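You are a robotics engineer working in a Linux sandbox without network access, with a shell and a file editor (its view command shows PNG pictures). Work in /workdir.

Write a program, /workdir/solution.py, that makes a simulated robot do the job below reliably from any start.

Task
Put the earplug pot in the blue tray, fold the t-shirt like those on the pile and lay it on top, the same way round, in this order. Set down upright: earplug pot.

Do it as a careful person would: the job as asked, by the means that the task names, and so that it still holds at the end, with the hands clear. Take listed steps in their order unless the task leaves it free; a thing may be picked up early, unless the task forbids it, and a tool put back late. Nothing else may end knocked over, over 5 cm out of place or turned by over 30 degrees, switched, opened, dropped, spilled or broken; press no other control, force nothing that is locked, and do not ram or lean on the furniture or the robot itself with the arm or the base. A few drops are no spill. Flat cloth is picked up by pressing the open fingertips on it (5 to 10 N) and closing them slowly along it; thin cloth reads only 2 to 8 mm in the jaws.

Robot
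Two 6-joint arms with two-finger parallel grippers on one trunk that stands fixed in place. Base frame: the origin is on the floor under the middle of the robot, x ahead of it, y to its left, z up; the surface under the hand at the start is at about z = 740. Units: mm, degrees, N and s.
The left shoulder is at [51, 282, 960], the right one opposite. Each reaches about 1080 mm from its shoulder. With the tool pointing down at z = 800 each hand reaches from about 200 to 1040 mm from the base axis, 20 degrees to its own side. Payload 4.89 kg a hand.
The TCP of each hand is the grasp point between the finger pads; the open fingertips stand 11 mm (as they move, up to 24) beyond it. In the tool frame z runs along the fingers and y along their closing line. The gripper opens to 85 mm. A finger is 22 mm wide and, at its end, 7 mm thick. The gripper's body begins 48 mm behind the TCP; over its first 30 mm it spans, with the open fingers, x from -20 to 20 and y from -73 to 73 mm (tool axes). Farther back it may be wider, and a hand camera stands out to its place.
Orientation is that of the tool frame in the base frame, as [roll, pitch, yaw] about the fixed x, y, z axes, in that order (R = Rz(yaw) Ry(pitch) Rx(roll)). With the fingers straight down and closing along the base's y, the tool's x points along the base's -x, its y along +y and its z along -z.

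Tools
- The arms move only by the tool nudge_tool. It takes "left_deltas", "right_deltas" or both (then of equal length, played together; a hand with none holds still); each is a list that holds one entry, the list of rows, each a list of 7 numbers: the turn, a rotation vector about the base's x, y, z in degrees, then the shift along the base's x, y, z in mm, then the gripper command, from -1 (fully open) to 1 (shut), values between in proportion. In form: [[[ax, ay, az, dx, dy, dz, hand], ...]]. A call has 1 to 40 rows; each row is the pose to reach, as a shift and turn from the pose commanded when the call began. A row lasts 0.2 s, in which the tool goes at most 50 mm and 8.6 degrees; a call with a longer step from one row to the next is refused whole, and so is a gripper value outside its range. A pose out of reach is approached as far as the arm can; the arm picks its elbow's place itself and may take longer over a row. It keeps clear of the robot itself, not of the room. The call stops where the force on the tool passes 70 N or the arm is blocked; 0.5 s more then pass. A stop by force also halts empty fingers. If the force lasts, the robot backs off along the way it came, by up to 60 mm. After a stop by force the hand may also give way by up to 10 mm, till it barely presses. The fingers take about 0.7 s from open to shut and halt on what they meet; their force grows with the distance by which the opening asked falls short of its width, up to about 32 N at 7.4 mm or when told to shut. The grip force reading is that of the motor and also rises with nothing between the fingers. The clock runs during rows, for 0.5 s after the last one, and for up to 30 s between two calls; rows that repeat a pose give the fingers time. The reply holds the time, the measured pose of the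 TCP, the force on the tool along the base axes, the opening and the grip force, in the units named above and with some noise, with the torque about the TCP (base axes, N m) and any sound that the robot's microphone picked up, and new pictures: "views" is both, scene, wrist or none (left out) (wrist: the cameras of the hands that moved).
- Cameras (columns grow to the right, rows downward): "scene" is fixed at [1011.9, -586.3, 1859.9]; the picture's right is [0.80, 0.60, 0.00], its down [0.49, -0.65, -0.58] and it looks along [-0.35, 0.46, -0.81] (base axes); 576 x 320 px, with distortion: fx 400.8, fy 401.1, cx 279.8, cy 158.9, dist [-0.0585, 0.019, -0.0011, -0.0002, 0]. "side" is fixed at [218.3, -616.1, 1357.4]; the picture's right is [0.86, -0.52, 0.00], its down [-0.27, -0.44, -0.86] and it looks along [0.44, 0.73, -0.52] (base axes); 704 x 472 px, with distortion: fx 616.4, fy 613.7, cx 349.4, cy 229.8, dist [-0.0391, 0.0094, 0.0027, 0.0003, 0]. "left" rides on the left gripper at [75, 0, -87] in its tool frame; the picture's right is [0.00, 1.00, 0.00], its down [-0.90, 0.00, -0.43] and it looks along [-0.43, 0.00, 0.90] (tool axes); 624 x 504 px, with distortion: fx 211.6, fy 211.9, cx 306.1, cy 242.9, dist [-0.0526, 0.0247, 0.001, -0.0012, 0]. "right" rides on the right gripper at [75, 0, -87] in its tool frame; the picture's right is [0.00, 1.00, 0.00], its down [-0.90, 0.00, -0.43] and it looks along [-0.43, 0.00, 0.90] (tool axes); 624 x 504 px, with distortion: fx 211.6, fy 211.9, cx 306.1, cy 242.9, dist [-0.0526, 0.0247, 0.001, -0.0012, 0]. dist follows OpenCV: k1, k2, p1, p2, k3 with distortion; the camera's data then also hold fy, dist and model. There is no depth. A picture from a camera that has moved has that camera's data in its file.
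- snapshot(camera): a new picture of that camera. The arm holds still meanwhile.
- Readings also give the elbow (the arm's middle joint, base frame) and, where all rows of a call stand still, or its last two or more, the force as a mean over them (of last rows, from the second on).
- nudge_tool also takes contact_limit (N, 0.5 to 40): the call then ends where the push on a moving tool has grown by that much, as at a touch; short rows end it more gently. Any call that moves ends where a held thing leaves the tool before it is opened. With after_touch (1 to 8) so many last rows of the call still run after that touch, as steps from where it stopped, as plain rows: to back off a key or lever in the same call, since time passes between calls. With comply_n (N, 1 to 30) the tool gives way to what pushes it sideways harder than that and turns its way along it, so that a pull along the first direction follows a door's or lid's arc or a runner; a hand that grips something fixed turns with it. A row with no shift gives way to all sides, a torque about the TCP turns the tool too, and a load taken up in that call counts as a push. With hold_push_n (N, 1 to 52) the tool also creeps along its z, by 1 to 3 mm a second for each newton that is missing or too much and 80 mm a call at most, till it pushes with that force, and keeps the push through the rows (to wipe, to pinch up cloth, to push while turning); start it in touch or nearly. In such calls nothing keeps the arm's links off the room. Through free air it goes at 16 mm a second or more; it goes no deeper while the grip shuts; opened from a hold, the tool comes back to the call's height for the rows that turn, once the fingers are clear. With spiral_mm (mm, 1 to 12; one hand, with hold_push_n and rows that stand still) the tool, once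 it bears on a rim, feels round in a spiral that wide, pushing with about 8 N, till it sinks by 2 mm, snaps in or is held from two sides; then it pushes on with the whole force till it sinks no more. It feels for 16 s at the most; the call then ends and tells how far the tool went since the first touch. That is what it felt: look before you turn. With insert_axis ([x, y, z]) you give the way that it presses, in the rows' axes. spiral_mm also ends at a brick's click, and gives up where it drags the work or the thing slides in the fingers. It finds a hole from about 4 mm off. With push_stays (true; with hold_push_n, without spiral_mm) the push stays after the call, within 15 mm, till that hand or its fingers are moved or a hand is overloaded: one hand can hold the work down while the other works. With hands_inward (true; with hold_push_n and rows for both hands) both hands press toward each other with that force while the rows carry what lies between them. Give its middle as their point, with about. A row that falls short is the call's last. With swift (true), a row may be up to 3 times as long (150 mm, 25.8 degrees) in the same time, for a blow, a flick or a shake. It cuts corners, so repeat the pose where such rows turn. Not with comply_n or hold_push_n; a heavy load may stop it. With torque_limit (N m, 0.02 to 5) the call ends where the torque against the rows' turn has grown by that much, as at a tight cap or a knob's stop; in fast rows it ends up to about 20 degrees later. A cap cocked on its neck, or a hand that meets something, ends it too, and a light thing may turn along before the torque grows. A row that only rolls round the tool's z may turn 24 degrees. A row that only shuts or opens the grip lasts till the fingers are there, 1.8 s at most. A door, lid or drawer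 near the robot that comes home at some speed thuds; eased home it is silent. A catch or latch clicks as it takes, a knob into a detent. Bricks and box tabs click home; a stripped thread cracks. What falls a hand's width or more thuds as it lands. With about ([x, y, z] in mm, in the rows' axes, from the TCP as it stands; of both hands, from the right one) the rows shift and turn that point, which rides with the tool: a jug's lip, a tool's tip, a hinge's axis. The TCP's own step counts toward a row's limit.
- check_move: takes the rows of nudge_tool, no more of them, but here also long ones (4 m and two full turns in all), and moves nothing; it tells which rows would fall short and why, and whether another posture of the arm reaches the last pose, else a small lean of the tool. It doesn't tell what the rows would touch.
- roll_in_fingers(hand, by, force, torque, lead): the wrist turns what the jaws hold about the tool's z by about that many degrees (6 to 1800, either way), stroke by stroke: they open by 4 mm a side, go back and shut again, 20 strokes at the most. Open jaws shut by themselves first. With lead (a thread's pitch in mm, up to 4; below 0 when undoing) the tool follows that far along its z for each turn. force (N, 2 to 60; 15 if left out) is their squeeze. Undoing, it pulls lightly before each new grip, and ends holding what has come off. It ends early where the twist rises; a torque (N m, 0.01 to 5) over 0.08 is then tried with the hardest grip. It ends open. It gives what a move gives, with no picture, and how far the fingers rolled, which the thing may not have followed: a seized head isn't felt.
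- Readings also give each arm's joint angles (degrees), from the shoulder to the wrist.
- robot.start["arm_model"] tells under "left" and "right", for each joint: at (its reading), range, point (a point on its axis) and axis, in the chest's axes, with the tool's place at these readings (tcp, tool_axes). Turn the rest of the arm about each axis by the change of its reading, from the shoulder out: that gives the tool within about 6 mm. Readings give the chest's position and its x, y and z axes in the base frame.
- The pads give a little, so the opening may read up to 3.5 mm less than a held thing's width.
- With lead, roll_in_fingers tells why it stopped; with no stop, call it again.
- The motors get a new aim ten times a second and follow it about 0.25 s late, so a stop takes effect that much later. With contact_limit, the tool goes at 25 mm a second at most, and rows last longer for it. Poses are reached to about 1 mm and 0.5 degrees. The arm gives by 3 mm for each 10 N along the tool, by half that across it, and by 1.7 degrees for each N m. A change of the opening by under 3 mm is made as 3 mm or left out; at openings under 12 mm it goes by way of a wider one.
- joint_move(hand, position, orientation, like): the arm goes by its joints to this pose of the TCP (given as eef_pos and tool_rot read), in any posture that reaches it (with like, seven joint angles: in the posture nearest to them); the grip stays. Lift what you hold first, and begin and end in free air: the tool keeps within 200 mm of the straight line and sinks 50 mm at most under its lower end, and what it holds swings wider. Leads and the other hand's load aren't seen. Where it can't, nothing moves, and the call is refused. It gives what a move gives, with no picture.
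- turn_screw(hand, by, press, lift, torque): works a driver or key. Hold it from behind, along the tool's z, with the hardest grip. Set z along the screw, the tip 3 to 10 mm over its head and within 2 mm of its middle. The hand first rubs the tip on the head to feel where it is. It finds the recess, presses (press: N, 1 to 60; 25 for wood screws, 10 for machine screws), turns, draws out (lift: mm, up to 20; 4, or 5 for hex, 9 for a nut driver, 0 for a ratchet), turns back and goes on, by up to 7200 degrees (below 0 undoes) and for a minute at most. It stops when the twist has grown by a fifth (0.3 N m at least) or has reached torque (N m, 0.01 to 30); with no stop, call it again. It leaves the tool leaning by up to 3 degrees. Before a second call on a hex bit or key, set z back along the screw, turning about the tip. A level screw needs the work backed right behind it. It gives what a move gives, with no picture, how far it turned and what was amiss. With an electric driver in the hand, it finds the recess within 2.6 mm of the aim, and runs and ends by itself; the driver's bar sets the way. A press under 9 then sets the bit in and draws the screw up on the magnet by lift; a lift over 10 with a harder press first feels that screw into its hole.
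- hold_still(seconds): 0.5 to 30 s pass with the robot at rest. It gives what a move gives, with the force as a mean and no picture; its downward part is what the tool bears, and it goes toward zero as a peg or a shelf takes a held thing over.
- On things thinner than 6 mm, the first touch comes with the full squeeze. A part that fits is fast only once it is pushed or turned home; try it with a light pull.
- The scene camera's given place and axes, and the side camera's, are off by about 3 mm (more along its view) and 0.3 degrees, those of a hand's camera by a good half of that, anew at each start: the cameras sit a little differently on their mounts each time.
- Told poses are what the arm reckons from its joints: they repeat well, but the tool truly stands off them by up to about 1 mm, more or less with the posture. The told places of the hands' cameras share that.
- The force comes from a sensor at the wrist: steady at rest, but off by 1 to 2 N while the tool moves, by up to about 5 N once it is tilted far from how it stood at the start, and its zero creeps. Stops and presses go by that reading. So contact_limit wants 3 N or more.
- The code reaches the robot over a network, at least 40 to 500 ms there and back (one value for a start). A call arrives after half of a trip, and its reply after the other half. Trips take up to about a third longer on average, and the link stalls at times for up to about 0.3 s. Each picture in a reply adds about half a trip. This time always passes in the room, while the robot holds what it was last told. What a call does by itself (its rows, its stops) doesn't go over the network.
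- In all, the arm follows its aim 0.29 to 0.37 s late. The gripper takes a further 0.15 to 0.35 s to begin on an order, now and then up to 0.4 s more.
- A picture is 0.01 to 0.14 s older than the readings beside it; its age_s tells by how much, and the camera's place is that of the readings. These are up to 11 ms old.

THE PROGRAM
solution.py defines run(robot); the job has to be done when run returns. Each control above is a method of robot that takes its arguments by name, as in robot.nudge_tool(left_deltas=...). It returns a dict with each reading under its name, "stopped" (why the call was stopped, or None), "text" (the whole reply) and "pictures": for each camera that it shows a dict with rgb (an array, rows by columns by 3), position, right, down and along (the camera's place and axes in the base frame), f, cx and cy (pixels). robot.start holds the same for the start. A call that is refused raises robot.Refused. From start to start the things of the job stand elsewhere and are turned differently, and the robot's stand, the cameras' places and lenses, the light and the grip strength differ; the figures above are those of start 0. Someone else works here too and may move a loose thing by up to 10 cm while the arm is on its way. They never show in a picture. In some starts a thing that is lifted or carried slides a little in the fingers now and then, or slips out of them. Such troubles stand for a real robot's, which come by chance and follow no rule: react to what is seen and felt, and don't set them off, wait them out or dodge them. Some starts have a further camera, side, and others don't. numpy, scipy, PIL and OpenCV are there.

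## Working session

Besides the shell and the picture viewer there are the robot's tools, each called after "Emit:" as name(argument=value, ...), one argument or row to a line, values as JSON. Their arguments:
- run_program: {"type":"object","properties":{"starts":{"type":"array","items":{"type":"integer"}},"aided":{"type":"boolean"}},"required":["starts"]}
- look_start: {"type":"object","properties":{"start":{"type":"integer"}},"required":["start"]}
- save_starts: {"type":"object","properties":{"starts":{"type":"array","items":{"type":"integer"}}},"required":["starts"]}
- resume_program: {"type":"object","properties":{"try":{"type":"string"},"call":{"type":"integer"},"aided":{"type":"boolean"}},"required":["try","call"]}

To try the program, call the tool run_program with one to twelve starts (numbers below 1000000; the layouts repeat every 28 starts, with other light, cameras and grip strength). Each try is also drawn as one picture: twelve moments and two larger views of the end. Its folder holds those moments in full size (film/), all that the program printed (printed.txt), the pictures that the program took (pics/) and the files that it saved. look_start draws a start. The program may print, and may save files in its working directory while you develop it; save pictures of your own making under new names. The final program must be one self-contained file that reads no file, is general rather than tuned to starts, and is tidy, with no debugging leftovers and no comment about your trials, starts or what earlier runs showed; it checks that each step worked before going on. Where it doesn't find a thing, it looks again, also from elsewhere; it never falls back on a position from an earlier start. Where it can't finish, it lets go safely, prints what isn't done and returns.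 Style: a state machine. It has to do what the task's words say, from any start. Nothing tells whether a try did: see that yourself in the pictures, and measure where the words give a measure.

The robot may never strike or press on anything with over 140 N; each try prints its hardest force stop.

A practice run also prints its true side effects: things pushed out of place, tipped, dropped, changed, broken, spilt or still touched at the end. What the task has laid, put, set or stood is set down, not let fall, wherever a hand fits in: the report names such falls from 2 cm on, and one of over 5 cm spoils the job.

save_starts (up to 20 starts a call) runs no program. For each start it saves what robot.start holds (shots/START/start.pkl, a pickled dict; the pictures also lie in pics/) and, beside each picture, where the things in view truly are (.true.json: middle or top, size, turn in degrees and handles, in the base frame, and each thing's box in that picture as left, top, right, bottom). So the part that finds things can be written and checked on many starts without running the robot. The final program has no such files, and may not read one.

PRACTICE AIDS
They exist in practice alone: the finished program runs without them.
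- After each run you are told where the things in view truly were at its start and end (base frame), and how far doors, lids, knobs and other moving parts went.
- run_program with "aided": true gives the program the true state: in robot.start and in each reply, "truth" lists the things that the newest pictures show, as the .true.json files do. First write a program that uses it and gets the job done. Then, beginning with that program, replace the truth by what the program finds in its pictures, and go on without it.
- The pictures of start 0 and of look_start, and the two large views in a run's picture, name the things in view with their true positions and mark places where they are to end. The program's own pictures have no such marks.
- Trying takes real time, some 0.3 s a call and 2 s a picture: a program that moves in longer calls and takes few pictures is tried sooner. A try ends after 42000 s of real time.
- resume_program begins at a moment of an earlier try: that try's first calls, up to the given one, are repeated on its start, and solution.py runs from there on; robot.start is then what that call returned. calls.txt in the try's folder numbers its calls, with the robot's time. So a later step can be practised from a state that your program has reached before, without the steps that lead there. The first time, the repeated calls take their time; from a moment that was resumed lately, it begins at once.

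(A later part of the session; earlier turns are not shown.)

```bash
cd /workdir/runs; cat 016_start36/log.txt | cut -c1-260 | head -120; cat 016_start36/printed.txt
```

```text
variant {stretch: 4, sleeve_line: 6}
== survey
  t=2.5 (9) aside: r [689,-330,1048] d[0,0,-1] s581 F[0.2,0.4,-0.2] w85.3 g0.0 
      true earplug pot (739, 54, 766, 0)
      true folded t-shirt (645, -171, 792, 0)
  t=5.1 (20) survey: l [762,299,1148] d[0,0,-1] s696 F[0.0,0.1,-0.2] w85.3 g0.0 | r [691,-168,1049] d[1,0,0] s620 F[-0.2,0.0,-0.2] w85.3 g0.0 
      true blue tray (910, -103, 757, 0)
pile [644.5, -171.4] -11.1 (235.3, 207.1) 800.0 [-8.1, 10.9]
== seek_pot
found [738.2, 55.6] None [912.9, -101.5]
== aim_at_pot
  t=8.6 (36) over pot: l [674,520,1080] d[-1,0,1] s583 F[-0.3,0.2,-0.1] w85.3 g0.0 | r [726,47,826] d[-1,-1,0] s664 F[0.3,-0.1,-0.3] w65.9 g0.1 
pot [738.1, 55.2] None lean 15
  t=10.4 (42) aim: r [732,51,806] d[0,0,0] s669 F[0.4,0.0,-0.6] w65.9 g0.2 
pot [737.8, 55.3] None lean 15
== grip_pot
  t=13.6 (52) round pot: r [741,58,758] d[0,0,0] s685 F[0.3,0.1,0.0] w65.9 g0.1 
  t=15.7 (59) grip: r [742,58,758] d[1,0,0] s685 F[0.0,0.3,-0.5] w33.2 g17.9 
== carry_pot
  t=18.5 (73) over tray: r [917,-100,805] d[0,0,0] s765 F[-0.4,-0.1,-0.3] w33.2 g18.7 
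      true earplug pot (912, -102, 813, 0)
tray [911.8, -103.4]
== set_pot
  t=20.0 (79) aim: r [916,-102,800] d[0,0,0] s764 F[0.1,-0.1,0.7] w33.2 g18.3 
      true earplug pot (911, -104, 808, 0)
  t=22.8 (92) set: r [917,-102,762] d[0,0,12] s767 F[0.1,0.1,1.0] w33.2 g18.5 stopped in row 10 (right hand): the force on the tool changed by as much as was asked; the
      true earplug pot (912, -104, 770, 0)
== leave_pot
  t=26.3 (105) let go: r [916,-102,837] d[0,0,0] s764 F[0.5,0.4,-0.1] w45.9 g0.0 
== seek_pot
found [914.4, -101.1] None [911.8, -102.9]
== view_shirt
  t=30.2 (117) look shirt: l [761,300,1149] d[0,1,0] s696 F[-0.1,-0.3,-0.1] w85.3 g0.0 | r [690,-171,1049] d[0,1,0] s618 F[0.4,-0.1,-0.5] w85.3 g0.1 
shirt [493.7, 298.1] -0.09 183.2 502.3 1.00
bench 451.7
pull (100, 6)
== fold_side
  t=34.7 (167) above: l [844,44,745] d[0,-1,0] s761 F[-0.1,0.2,-0.1] w34.0 g0.0 | r [513,123,745] d[0,0,0] s597 F[-0.2,0.3,-0.1] w34.0 g0.0 
shifted 0.00
  t=38.3 (420) pinch: l [853,56,742] d[1,0,-3] s763 F[-0.7,-1.5,6.6] w3.2 g6.4 | r [514,138,743] d[0,0,-3] s609 F[-0.3,-1.5,7.3] w4.1 g6.3 
  t=40.6 (596) pull: l [857,-6,745] d[-1,0,-4] s792 F[-0.7,0.5,0.2] w3.2 g5.8 | r [512,33,747] d[0,0,-2] s527 F[-0.1,-0.3,-0.4] w4.3 g6.8 
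  t=44.2 (778) fold: l [832,245,761] d[1,0,1] s660 F[-1.6,1.0,0.8] w3.2 g5.0 | r [499,150,758] d[0,0,0] s677 F[-0.4,0.5,0.1] w4.1 g6.9 
  t=49.3 (877) release: l [830,270,807] d[0,1,-1] s653 F[-1.4,0.8,0.1] w0.0 g19.0 | r [497,175,805] d[0,0,0] s697 F[0.3,0.0,0.3] w0.0 g18.3 
== check_side
  t=52.8 (889) look: l [738,215,1149] d[0,0,0] s694 F[-0.1,0.5,-0.6] w85.3 g0.0 | r [689,-172,1049] d[0,0,0] s618 F[-0.2,0.3,0.1] w85.3 g0.2 
side -1 0.84 [471.9, 189.8] 6.7 {-1: (102.0, 104.9, 107.2), 1: (182.9, 183.6, 272.7)} ({cen: [731,253,744], cor: [[958,144,747],[829,511,742],[456,373,742],[489,93,744]], top: 763, own: [[485,159,757],[456,373,742],[829,511,742],[858,276,757]], nec: [957,249,7
== fold_side
  t=57.5 (916) above: l [790,483,745] d[0,0,0] s622 F[-0.4,0.1,-0.1] w34.0 g0.0 | r [472,366,745] d[1,1,0] s778 F[-0.2,0.3,0.0] w34.3 g0.0 
shifted 0.00
  t=61.1 (1032) pinch: l [800,472,742] d[1,1,-3] s630 F[-1.0,1.3,5.5] w3.2 g7.2 | r [473,351,742] d[-1,1,-2] s766 F[-0.1,2.1,6.8] w3.5 g4.2 
  t=64.8 (1154) fold: l [830,209,764] d[-1,-1,-4] s726 F[0.6,0.6,-1.1] w3.2 g6.8 | r [486,239,755] d[0,-1,-3] s622 F[0.1,-0.3,0.0] w3.5 g3.8 
  t=69.4 (1276) release: l [834,183,812] d[0,0,0] s738 F[0.9,0.0,-1.3] w0.0 g17.9 | r [489,214,802] d[0,0,0] s599 F[-0.4,-0.3,-0.4] w0.0 g19.5 
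== check_side
  t=72.9 (1289) look: l [736,212,1149] d[0,0,0] s692 F[-0.1,-0.1,-0.3] w85.3 g0.0 | r [689,-172,1050] d[0,0,1] s618 F[-0.2,0.1,0.3] w85.3 g0.1 
side 1 1.81 [469.4, 191.7] 7.3 {-1: (101.5, 105.6, 108.8), 1: (102.5, 102.8, 101.8)} ({cen: [732,224,747], cor: [[956,149,747],[936,345,752],[464,293,750],[488,96,744]], top: 770, own: [[484,161,757],[476,230,757],[861,191,768],[860,280,746]], nec: [954,254,74
== fold_half
strip [715.2, 221.3] 6.6 492.2 208.6
  t=77.2 (1313) above: l [468,271,747] d[0,0,0] s304 F[-0.6,0.2,-0.3] w36.5 g0.0 | r [489,116,747] d[0,0,0] s566 F[-0.2,-0.3,0.5] w35.9 g0.2 
shifted 0.00
  t=80.8 (1432) pinch: l [483,273,744] d[0,0,-3] s319 F[-1.4,0.3,6.3] w4.3 g4.8 | r [505,118,744] d[0,0,-3] s577 F[-2.0,0.2,6.9] w4.9 g4.5 
  t=83.5 (1512) pull: l [330,256,754] d[0,0,-2] s181 F[0.2,0.2,-0.4] w4.1 g4.0 | r [351,100,753] d[0,0,-3] s475 F[0.3,0.5,-0.1] w4.3 g3.3 
  t=88.5 (1683) half: l [764,306,768] d[0,1,0] s630 F[-0.3,0.1,-0.3] w4.1 g4.8 | r [782,150,768] d[0,0,0] s791 F[-0.4,-0.1,-0.2] w4.3 g3.9 
  t=93.8 (1812) release: l [772,307,822] d[0,0,1] s641 F[-0.3,0.4,-0.7] w0.0 g19.2 | r [786,135,820] d[0,1,0] s784 F[0.2,-0.3,-0.3] w0.0 g17.6 
== check_half
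  t=98.5 (1826) pack: l [750,219,1029] d[0,0,0] s649 F[-0.2,0.5,0.0] w85.3 g0.0 | r [690,-172,1048] d[0,0,-1] s618 F[0.1,-0.1,0.1] w85.3 g0.0 
pack [690.0, 212.4] 6.1 (251.8, 214.6) 0.92 (6.7, 0.46, 0.85, 0.86) ({cen: [682,212,752], cor: [[813,124,746],[793,320,750],[559,302,754],[590,100,757]], top: 775, own: [[795,187,746],[781,276,746],[724,166,758],[717,255,745]], nec: [810,229,742]})
== turn_round
  t=103.9 (1854) over pack: l [690,212,748] d[0,0,0] s551 F[-0.1,0.1,0.4] w85.3 g0.1 
  t=111.0 (2172) twist: l [671,192,734] d[1,0,-14] s539 F[-0.2,0.5,6.3] w86.4 g1.9 
  t=113.7 (2230) turned: l [725,193,1026] d[0,0,-3] s635 F[-0.4,0.1,-0.5] w85.3 g0.0 | r [690,-170,1049] d[0,1,0] s618 F[0.1,-0.7,0.2] w85.3 g0.0 
turned [666.4, 191.5] 166.5 (254.1, 209.9) 0.92 (6.8, 0.28, 1.13, 0.81) ({cen: [679,191,751], cor: [[803,264,746],[587,316,745],[539,125,750],[766,67,757]], top: 774, own: [[580,250,746],[568,167,746],[657,247,750],[632,161,745]], nec: [552,217,742]})
== turn_round
== lift_pack
pile [644.6, -171.4] -11.2 (235.3, 207.2) 800.0 [-8.2, 10.6]
  t=118.6 (2271) above: l [788,243,752] d[0,0,0] s659 F[0.0,0.3,0.0] w49.7 g0.1 | r [761,88,752] d[0,0,0] s751 F[0.1,-0.2,0.2] w49.7 g0.1 
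shifted 0.00
  t=122.8 (2459) pinch: l [766,248,747] d[0,-1,-5] s636 F[1.7,-0.7,5.9] w8.4 g23.4 | r [739,95,748] d[0,2,-4] s734 F[1.6,0.0,6.8] w7.3 g12.7 
  t=125.9 (2601) lift: l [655,274,982] d[-2,0,-2] s558 F[0.2,0.0,-0.6] w8.1 g22.4 | r [628,121,981] d[-1,0,-3] s687 F[0.1,0.4,-0.7] w6.8 g12.3 
== lay_pack
first 137.7 last -96.1
  t=130.7 (2768) carry: l [796,-114,1051] d[0,0,-1] s788 F[-0.6,-1.5,-0.8] w7.6 g22.7 | r [764,-275,1052] d[0,0,0] s659 F[-0.1,2.3,0.1] w6.8 g11.6 
  t=135.5 (2973) lay: l [568,-68,825] d[1,0,1] s541 F[0.2,-1.4,0.5] w7.6 g22.1 | r [535,-229,824] d[0,0,0] s344 F[1.3,1.1,-0.2] w6.8 g11.6 
  t=142.3 (3098) release: l [522,-59,874] d[0,0,0] s503 F[-0.4,0.0,-0.4] w0.0 g19.6 | r [490,-220,873] d[0,0,0] s306 F[0.1,-0.1,0.2] w0.0 g19.2 
== check_pile
  t=146.2 (3108) check: l [761,299,1109] d[0,0,0] s677 F[0.0,0.1,-0.4] w84.8 g0.2 | r [689,-172,1049] d[0,0,0] s618 F[-0.5,-0.1,0.6] w85.3 g0.0 
facing 0.00
final [[7.8, -4.9], [14.0, 27.8]] [17.6, 9.1] 6.2 ({cen: [636,-157,815], cor: [[769,-65,801],[548,-44,813],[516,-242,813],[739,-291,807]], top: 839, own: [[728,-95,807],[719,-243,807],[699,-161,808],[696,-180,822]], nec: [769,-170,803]})
== lift_again
  t=150.7 (3131) above: l [557,-78,820] d[0,0,0] s576 F[-0.1,0.4,-0.3] w50.0 g0.3 | r [543,-234,820] d[0,0,0] s382 F[-0.9,0.0,1.2] w49.7 g0.1 
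shifted 0.00
  t=155.6 (3365) pinch: l [581,-81,809] d[1,-1,-11] s594 F[-3.0,-0.2,4.6] w8.9 g21.7 | r [566,-236,811] d[0,0,-9] s404 F[-2.2,1.2,4.9] w8.4 g15.4 
      true folded t-shirt (650, -172, 792, 0)
  t=158.7 (3508) lift: l [692,-89,1049] d[0,1,-3] s727 F[0.4,-0.2,-0.9] w8.4 g21.0 | r [678,-246,1050] d[0,0,-2] s565 F[-0.2,0.6,-0.3] w8.1 g14.6 
== lay_pack
first 137.7 last -96.1
  t=163.3 (3693) carry: l [786,-117,1052] d[0,0,0] s791 F[-0.8,-1.5,-0.8] w8.4 g20.9 | r [756,-277,1052] d[1,1,0] s650 F[0.1,1.8,0.5] w8.1 g13.7 
  t=167.9 (3908) lay: l [557,-71,824] d[0,0,0] s536 F[-0.1,-2.0,-0.4] w8.4 g20.9 | r [526,-232,825] d[0,0,1] s334 F[1.4,2.1,0.5] w8.1 g13.6 
  t=174.7 (4060) release: l [513,-62,874] d[1,0,0] s498 F[-0.2,-0.2,-0.5] w0.0 g19.7 | r [480,-224,874] d[0,-1,0] s297 F[0.4,-0.3,-0.3] w0.0 g18.9 
== check_pile
  t=178.7 (4073) check: l [761,300,1109] d[0,0,0] s677 F[0.1,0.2,-0.4] w85.3 g0.1 | r [689,-171,1049] d[0,0,0] s618 F[0.1,-0.1,0.4] w84.8 g0.2 
facing 0.00
final [[12.6, 20.1], [-5.4, 18.9]] [-6.4, -1.4] -1.88 ({cen: [621,-162,814], cor: [[758,-75,812],[542,-37,815],[497,-234,814],[694,-314,806]], top: 835, own: [[719,-151,812],[700,-256,812],[684,-181,811],[676,-187,816]], nec: [745,-190,804]})
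== seek_pot
found [912.4, -111.6] None [912.9, -102.0]
Done.
```

```bash
cd /workdir/dev; python sk.py 016 28 29 2 31 32 34 91 36 37 38 67 41 | cut -c1-250; cat fake.py sim.py; cat t_all.py | head -50
```

```text
28 grips [[-88, -78], [-91, 76]] ['7.5', '8.1'] skew 1.1 neck [117.   4.] cor [[-122, -99], [107, -91], [115, 90], [-125, 96]] | lay [-97.   1.] 1.4 pred v 4 true v -7 d -11
29 grips [[-82, -78], [-88, 76]] ['8.8', '7.2'] skew 2.3 neck [118.  11.] cor [[-112, -107], [106, -100], [114, 95], [-121, 95]] | lay [-98.   3.] 1.0 pred v 4 true v 12 d 8
2 grips [[-84, -77], [-87, 76]] ['7.4', '7.4'] skew 1.1 neck [116.   1.] cor [[-118, -101], [108, -95], [109, 95], [-124, 103]] | lay [-92.   3.] 1.3 pred v 10 true v 14 d 4
31 grips [[-81, -78], [-89, 77]] ['8.0', '8.4'] skew 2.9 neck [117.   1.] cor [[-117, -98], [109, -93], [115, 87], [-124, 102]] | lay [-97.  28.] 1.2 pred v 40 true v 47 d 7
32 grips [[-83, -78], [-90, 76]] ['7.2', '8.4'] skew 2.4 neck [121.   6.] cor [[-116, -98], [113, -90], [116, 90], [-120, 92]] | lay [-69.  -5.] 0.8 pred v -0 true v -2 d -2
34 grips [[-86, -77], [-88, 76]] ['7.2', '8.0'] skew 0.5 neck [121.   6.] cor [[-119, -97], [113, -90], [117, 92], [-116, 91]] | lay [-92.  -1.] 1.7 pred v 0 true v 2 d 2
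91 grips [[-86, -77], [-91, 76]] ['8.4', '8.1'] skew 1.7 neck [119.   2.] cor [[-121, -102], [112, -93], [111, 97], [-126, 100]] | lay [-98.  -1.] 1.3 pred v 7 true v 11 d 4
36 grips [[-84, -78], [-93, 77]] ['8.4', '7.3'] skew 3.5 neck [117.   2.] cor [[-116, -102], [106, -103], [108, 94], [-126, 98]] | lay [-96.   3.] 0.4 pred v 14 true v 27 d 13
37 grips [[-84, -78], [-92, 76]] ['8.5', '7.6'] skew 3.2 neck [120.  16.] cor [[-114, -110], [110, -100], [118, 91], [-125, 89]] | lay [-98.   2.] 0.7 pred v -2 true v -10 d -8
38 grips [[-85, -78], [-88, 75]] ['6.8', '7.5'] skew 1.4 neck [118.  -0.] cor [[-117, -103], [104, -103], [111, 92], [-124, 93]] | lay [-95.   2.] 1.0 pred v 9 true v -11 d -20
67 grips [[-79, -77], [-87, 75]] ['8.5', '7.6'] skew 2.9 neck [114.   5.] cor [[-112, -101], [107, -91], [106, 100], [-118, 98]] | lay [-92.   0.] 0.7 pred v 6 true v 0 d -6
41 grips [[-82, -78], [-89, 76]] ['7.5', '8.1'] skew 2.4 neck [120.   2.] cor [[-115, -99], [112, -93], [111, 98], [-117, 99]] | lay [-93.   0.] 0.6 pred v 8 true v 6 d -2
"""Kinematic stand-in for the robot, to catch coding errors and row limits before a slow try."""
import sys,importlib.util,numpy as np,pickle
from scipy.spatial.transform import Rotation as R
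class Fake:
    class Refused(Exception): pass
    def __init__(s,i,pics=None):
        s.start=pickle.load(open(f'/workdir/shots/{i}/start.pkl','rb')); s.st=dict(s.start); s.pics=pics; s.n=0; s.has=dict(left=0,right=0)
    def reply(s): 
        d=dict(s.st); d['text']=''; d['stopped']=None
        if s.pics: d['pictures']=s.pics(s)
        return d
    def nudge_tool(s,views=None,**k):
        n=None; s.n+=1
        for h in ('left','right'):
            if h+'_deltas' not in k: continue
            rows=np.array(k[h+'_deltas'][0]); assert 1<=len(rows)<=40 and rows.shape[1]==7; assert n in (None,len(rows)); n=len(rows)
            f=3 if k.get('swift') else 1
            prev=np.zeros(7)
            for r in rows:
                assert np.linalg.norm(r[3:6]-prev[3:6])<=50*f,('step',r,prev)
                assert np.degrees((R.from_rotvec(r[:3],degrees=True)*R.from_rotvec(prev[:3],degrees=True).inv()).magnitude())<=8.6*f,'turn'
                prev=r
            s.has[h]=1 if 'hold_push_n' in k and r[6]>.95 else 0 if rows[:,6].min()<.9 else s.has[h]
            s.st[h+'_eef_pos']=list(np.round(np.array(s.st[h+'_eef_pos'])+r[3:6],1))
            s.st[h+'_tool_rot']=list((R.from_rotvec(r[:3],degrees=True)*R.from_euler('xyz',s.st[h+'_tool_rot'],degrees=True)).as_euler('xyz',degrees=True))
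            s.st[h+'_grip_width']=round(max(3.5*s.has[h],(1-r[6])*42.5),1); s.st[h+'_grasp_force']=21 if r[6]>.95 else 0
        s.st['time']+=n*.2+.8
        return s.reply()
    def snapshot(s,camera): s.st['time']+=.3; return s.reply()
    def hold_still(s,seconds): s.st['time']+=seconds; return s.reply()
    def check_move(s,**k): return s.reply()
def load(path='/workdir/solution.py'):
    sp=importlib.util.spec_from_file_location('sol',path); m=importlib.util.module_from_spec(sp); sp.loader.exec_module(m); return m
if __name__=='__main__':
    load().run(Fake(int(sys.argv[1])))
"""Crude picture-making stand-in: draws flat polygons for the things, so the whole program can be dry-run."""
import sys,json,glob,numpy as np,cv2,fake,time
from scipy.spatial.transform import Rotation as R
m=fake.load()
import geo
i=int(sys.argv[1]); T={}
for f in glob.glob(f'/workdir/shots/{i}/pics/*.true.json'):
    for t in json.load(open(f))['things']:
        if t['name']!='folded t-shirt' or t['centre'][2]>785: T[t['name']]=t
h=np.array([(0,181),(290,181),(279,217),(375,277),(450,150),(475,85),(494,60),(484,30)],float); ref=m.resample(np.vstack([h,h[::-1]*[1,-1]]))
c=np.array(T['small t-shirt']['own_corners'])[:,:2]; fr0=m.Frame((c[0]+c[1])/2,m.bearing(c[1]-c[0])-90)
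pilepic=geo.load(0)['pictures']['right']; pile0=m.Frame((497,-256),6)
W=dict(pot=np.array(T['earplug pot']['centre'][:2]),shirt=fr0.world(ref),z=742.5)
def poly(im,p,xy,z,col):
    xy=m.resample(np.asarray(xy,float),4); P=np.c_[xy,np.full(len(xy),z)]
    d=(P-p['position'])@m.camera_axes(p).T; ok=(d[:,2]>20)&(np.hypot(d[:,0],d[:,1])<2.2*d[:,2])
    if ok.sum()>2: cv2.fillPoly(im,[np.round(m.to_pixels(p,P[ok])*8).astype(np.int32)],col,cv2.LINE_AA,3)
def draw(p):
    im=np.zeros_like(p['rgb']); im[:]=(60,62,60); poly(im,p,[(fr0.origin[0]-35,-800),(1300,-800),(1300,800),(fr0.origin[0]-35,800)],740,(80,140,105)) if p['position'][2]<1300 and 0 else im.__setitem__(slice(None),(80,140,105))
    tr=m.Frame(T['tray']['top'],T['tray']['yaw']); pl=m.Frame(T['folded t-shirt']['centre'],T['folded t-shirt']['yaw']+90)
    if W['z']<790: poly(im,p,W['shirt'],W['z'],(230,115,55))
    for z in range(740,776,5): poly(im,p,m.square(tr,108,108),z,(40,70,140))
    poly(im,p,m.square(pl,238,212),788,(225,110,50)); poly(im,p,m.square(pl,30,100),798,(250,230,220))
    a=np.radians(np.arange(-90,91,10)); poly(im,p,pl.world(np.c_[105-62*np.cos(a),62*np.sin(a)]),802,(180,85,35))
    circ=W['pot']+17*np.array([m.heading(a) for a in range(0,360,15)])
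    dz=4 if np.linalg.norm(W['pot']-tr.origin)<40 else 0
    for z in range(740,793,2): poly(im,p,circ,z+dz,(50,110,40) if z<782 else (240,240,235))
    if W['z']>790:
        poly(im,p,W['shirt'],W['z'],(230,115,55)); poly(im,p,m.square(W['laid'],30,100),820,(250,230,220)); poly(im,p,W['laid'].world(np.c_[105-62*np.cos(a),62*np.sin(a)]),820,(180,85,35))
    return im
def pics(s):
    out={}
    for c,p in s.start['pictures'].items():
        p=dict(p)
        if c in m.HANDS:
            r=R.from_euler('xyz',s.st[c+'_tool_rot'],degrees=True)
            p.update(position=np.array(s.st[c+'_eef_pos'])+r.apply([75,0,-87]),right=r.apply([0,1,0]),down=r.apply([-.903,0,-.4297]),along=r.apply([-.4297,0,.903]))
        p['rgb']=draw(p); out[c]=p
    return out
rob=fake.Fake(i,pics)
J=m.Job
def hook(name,fn):
    if not hasattr(J,name): return
    old=getattr(J,name)
    def new(self,*a,**k):
        r=old(self,*a,**k); fn(self,*a); return r
    new.__name__=name; setattr(J,name,new)
def side(j,*a):
    s=j.side
    W['uv']=np.c_[W.get('uv',ref)[:,0],(np.minimum if s>0 else np.maximum)(W.get('uv',ref)[:,1],s*106)]; W['shirt']=j.shirt.frame.world(W['uv'])
hook('fold_side',side)
hook('grip_pot',lambda j:W.update(pot=np.array([2000.,0])))
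old_nudge=rob.nudge_tool
def nudge(**k):
    r=old_nudge(**k)
    if k.get('contact_limit') and W['pot'][0]>1500: W['pot']=np.array(rob.st['right_eef_pos'][:2])
    if 'right_deltas' in k and abs(r['right_grip_width']-27)<1: r['right_grip_width']=33
    return r
rob.nudge_tool=nudge
hook('fold_half',lambda j:W.update(shirt=m.square(j.pack,243,212),z=752))
old_see=J.see_pack
def see(j,tag): W.update(shirt=m.square(j.pack,243,212),z=752); old_see(j,tag)
J.see_pack=see
hook('lay_pack',lambda j:W.update(laid=j.pile.moved(j.lay_offset),shirt=m.square(j.pile.moved(j.lay_offset),243,212),z=815))
t0=time.process_time(); m.run(rob); print('calls',rob.n,'time',round(rob.st['time']),'cpu',round(time.process_time()-t0,1))
import glob,json,time,sys,os
from geo import *
exec(open('vis.py').read()+open('vis2.py').read()+open('vis3.py').read())
ids=sorted(int(d) for d in os.listdir('/workdir/shots'))
for i in ids:
    T={}
    for f in glob.glob(f'/workdir/shots/{i}/pics/*.true.json'):
        for t in json.load(open(f))['things']:
            if t['name']!='folded t-shirt' or t['centre'][2]>785: T[t['name']]=t
    P=load(i)['pictures']; pics=[P[c] for c in ('scene','left','right')]
    c=np.array(T['folded t-shirt']['centre'][:2]); sp=find_spread(pics); bad=[]
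    if sp is None: print(i,'no spread'); continue
    e=np.linalg.norm(centroid(sp)-T['small t-shirt']['centre'][:2])
    if e>25: bad+=['shirt',round(e),round(area(sp)/1e3)]
    pl=find_piles(pics,sp)
    if not pl or np.linalg.norm(pl[0]-c)>45: bad+=['pile',[np.round(q-c) for q in pl]]
    for cam in ('scene','left','right'):
        q=find_pot([P[cam]])
        if q is not None and (np.linalg.norm(q.xy-T['earplug pot']['centre'][:2])>14 or q.lying is not None): bad+=['pot',cam,np.round(q.xy-T['earplug pot']['centre'][:2]),q.lying]
    if find_pot(pics) is None: bad+=['no pot']
    tr=find_tray(pics)
    if tr is None or np.linalg.norm(tr.origin-T['tray']['top'][:2])>12: bad+=['tray',tr and np.round(tr.origin-T['tray']['top'][:2])]
    if bad: print(i,*bad)
```

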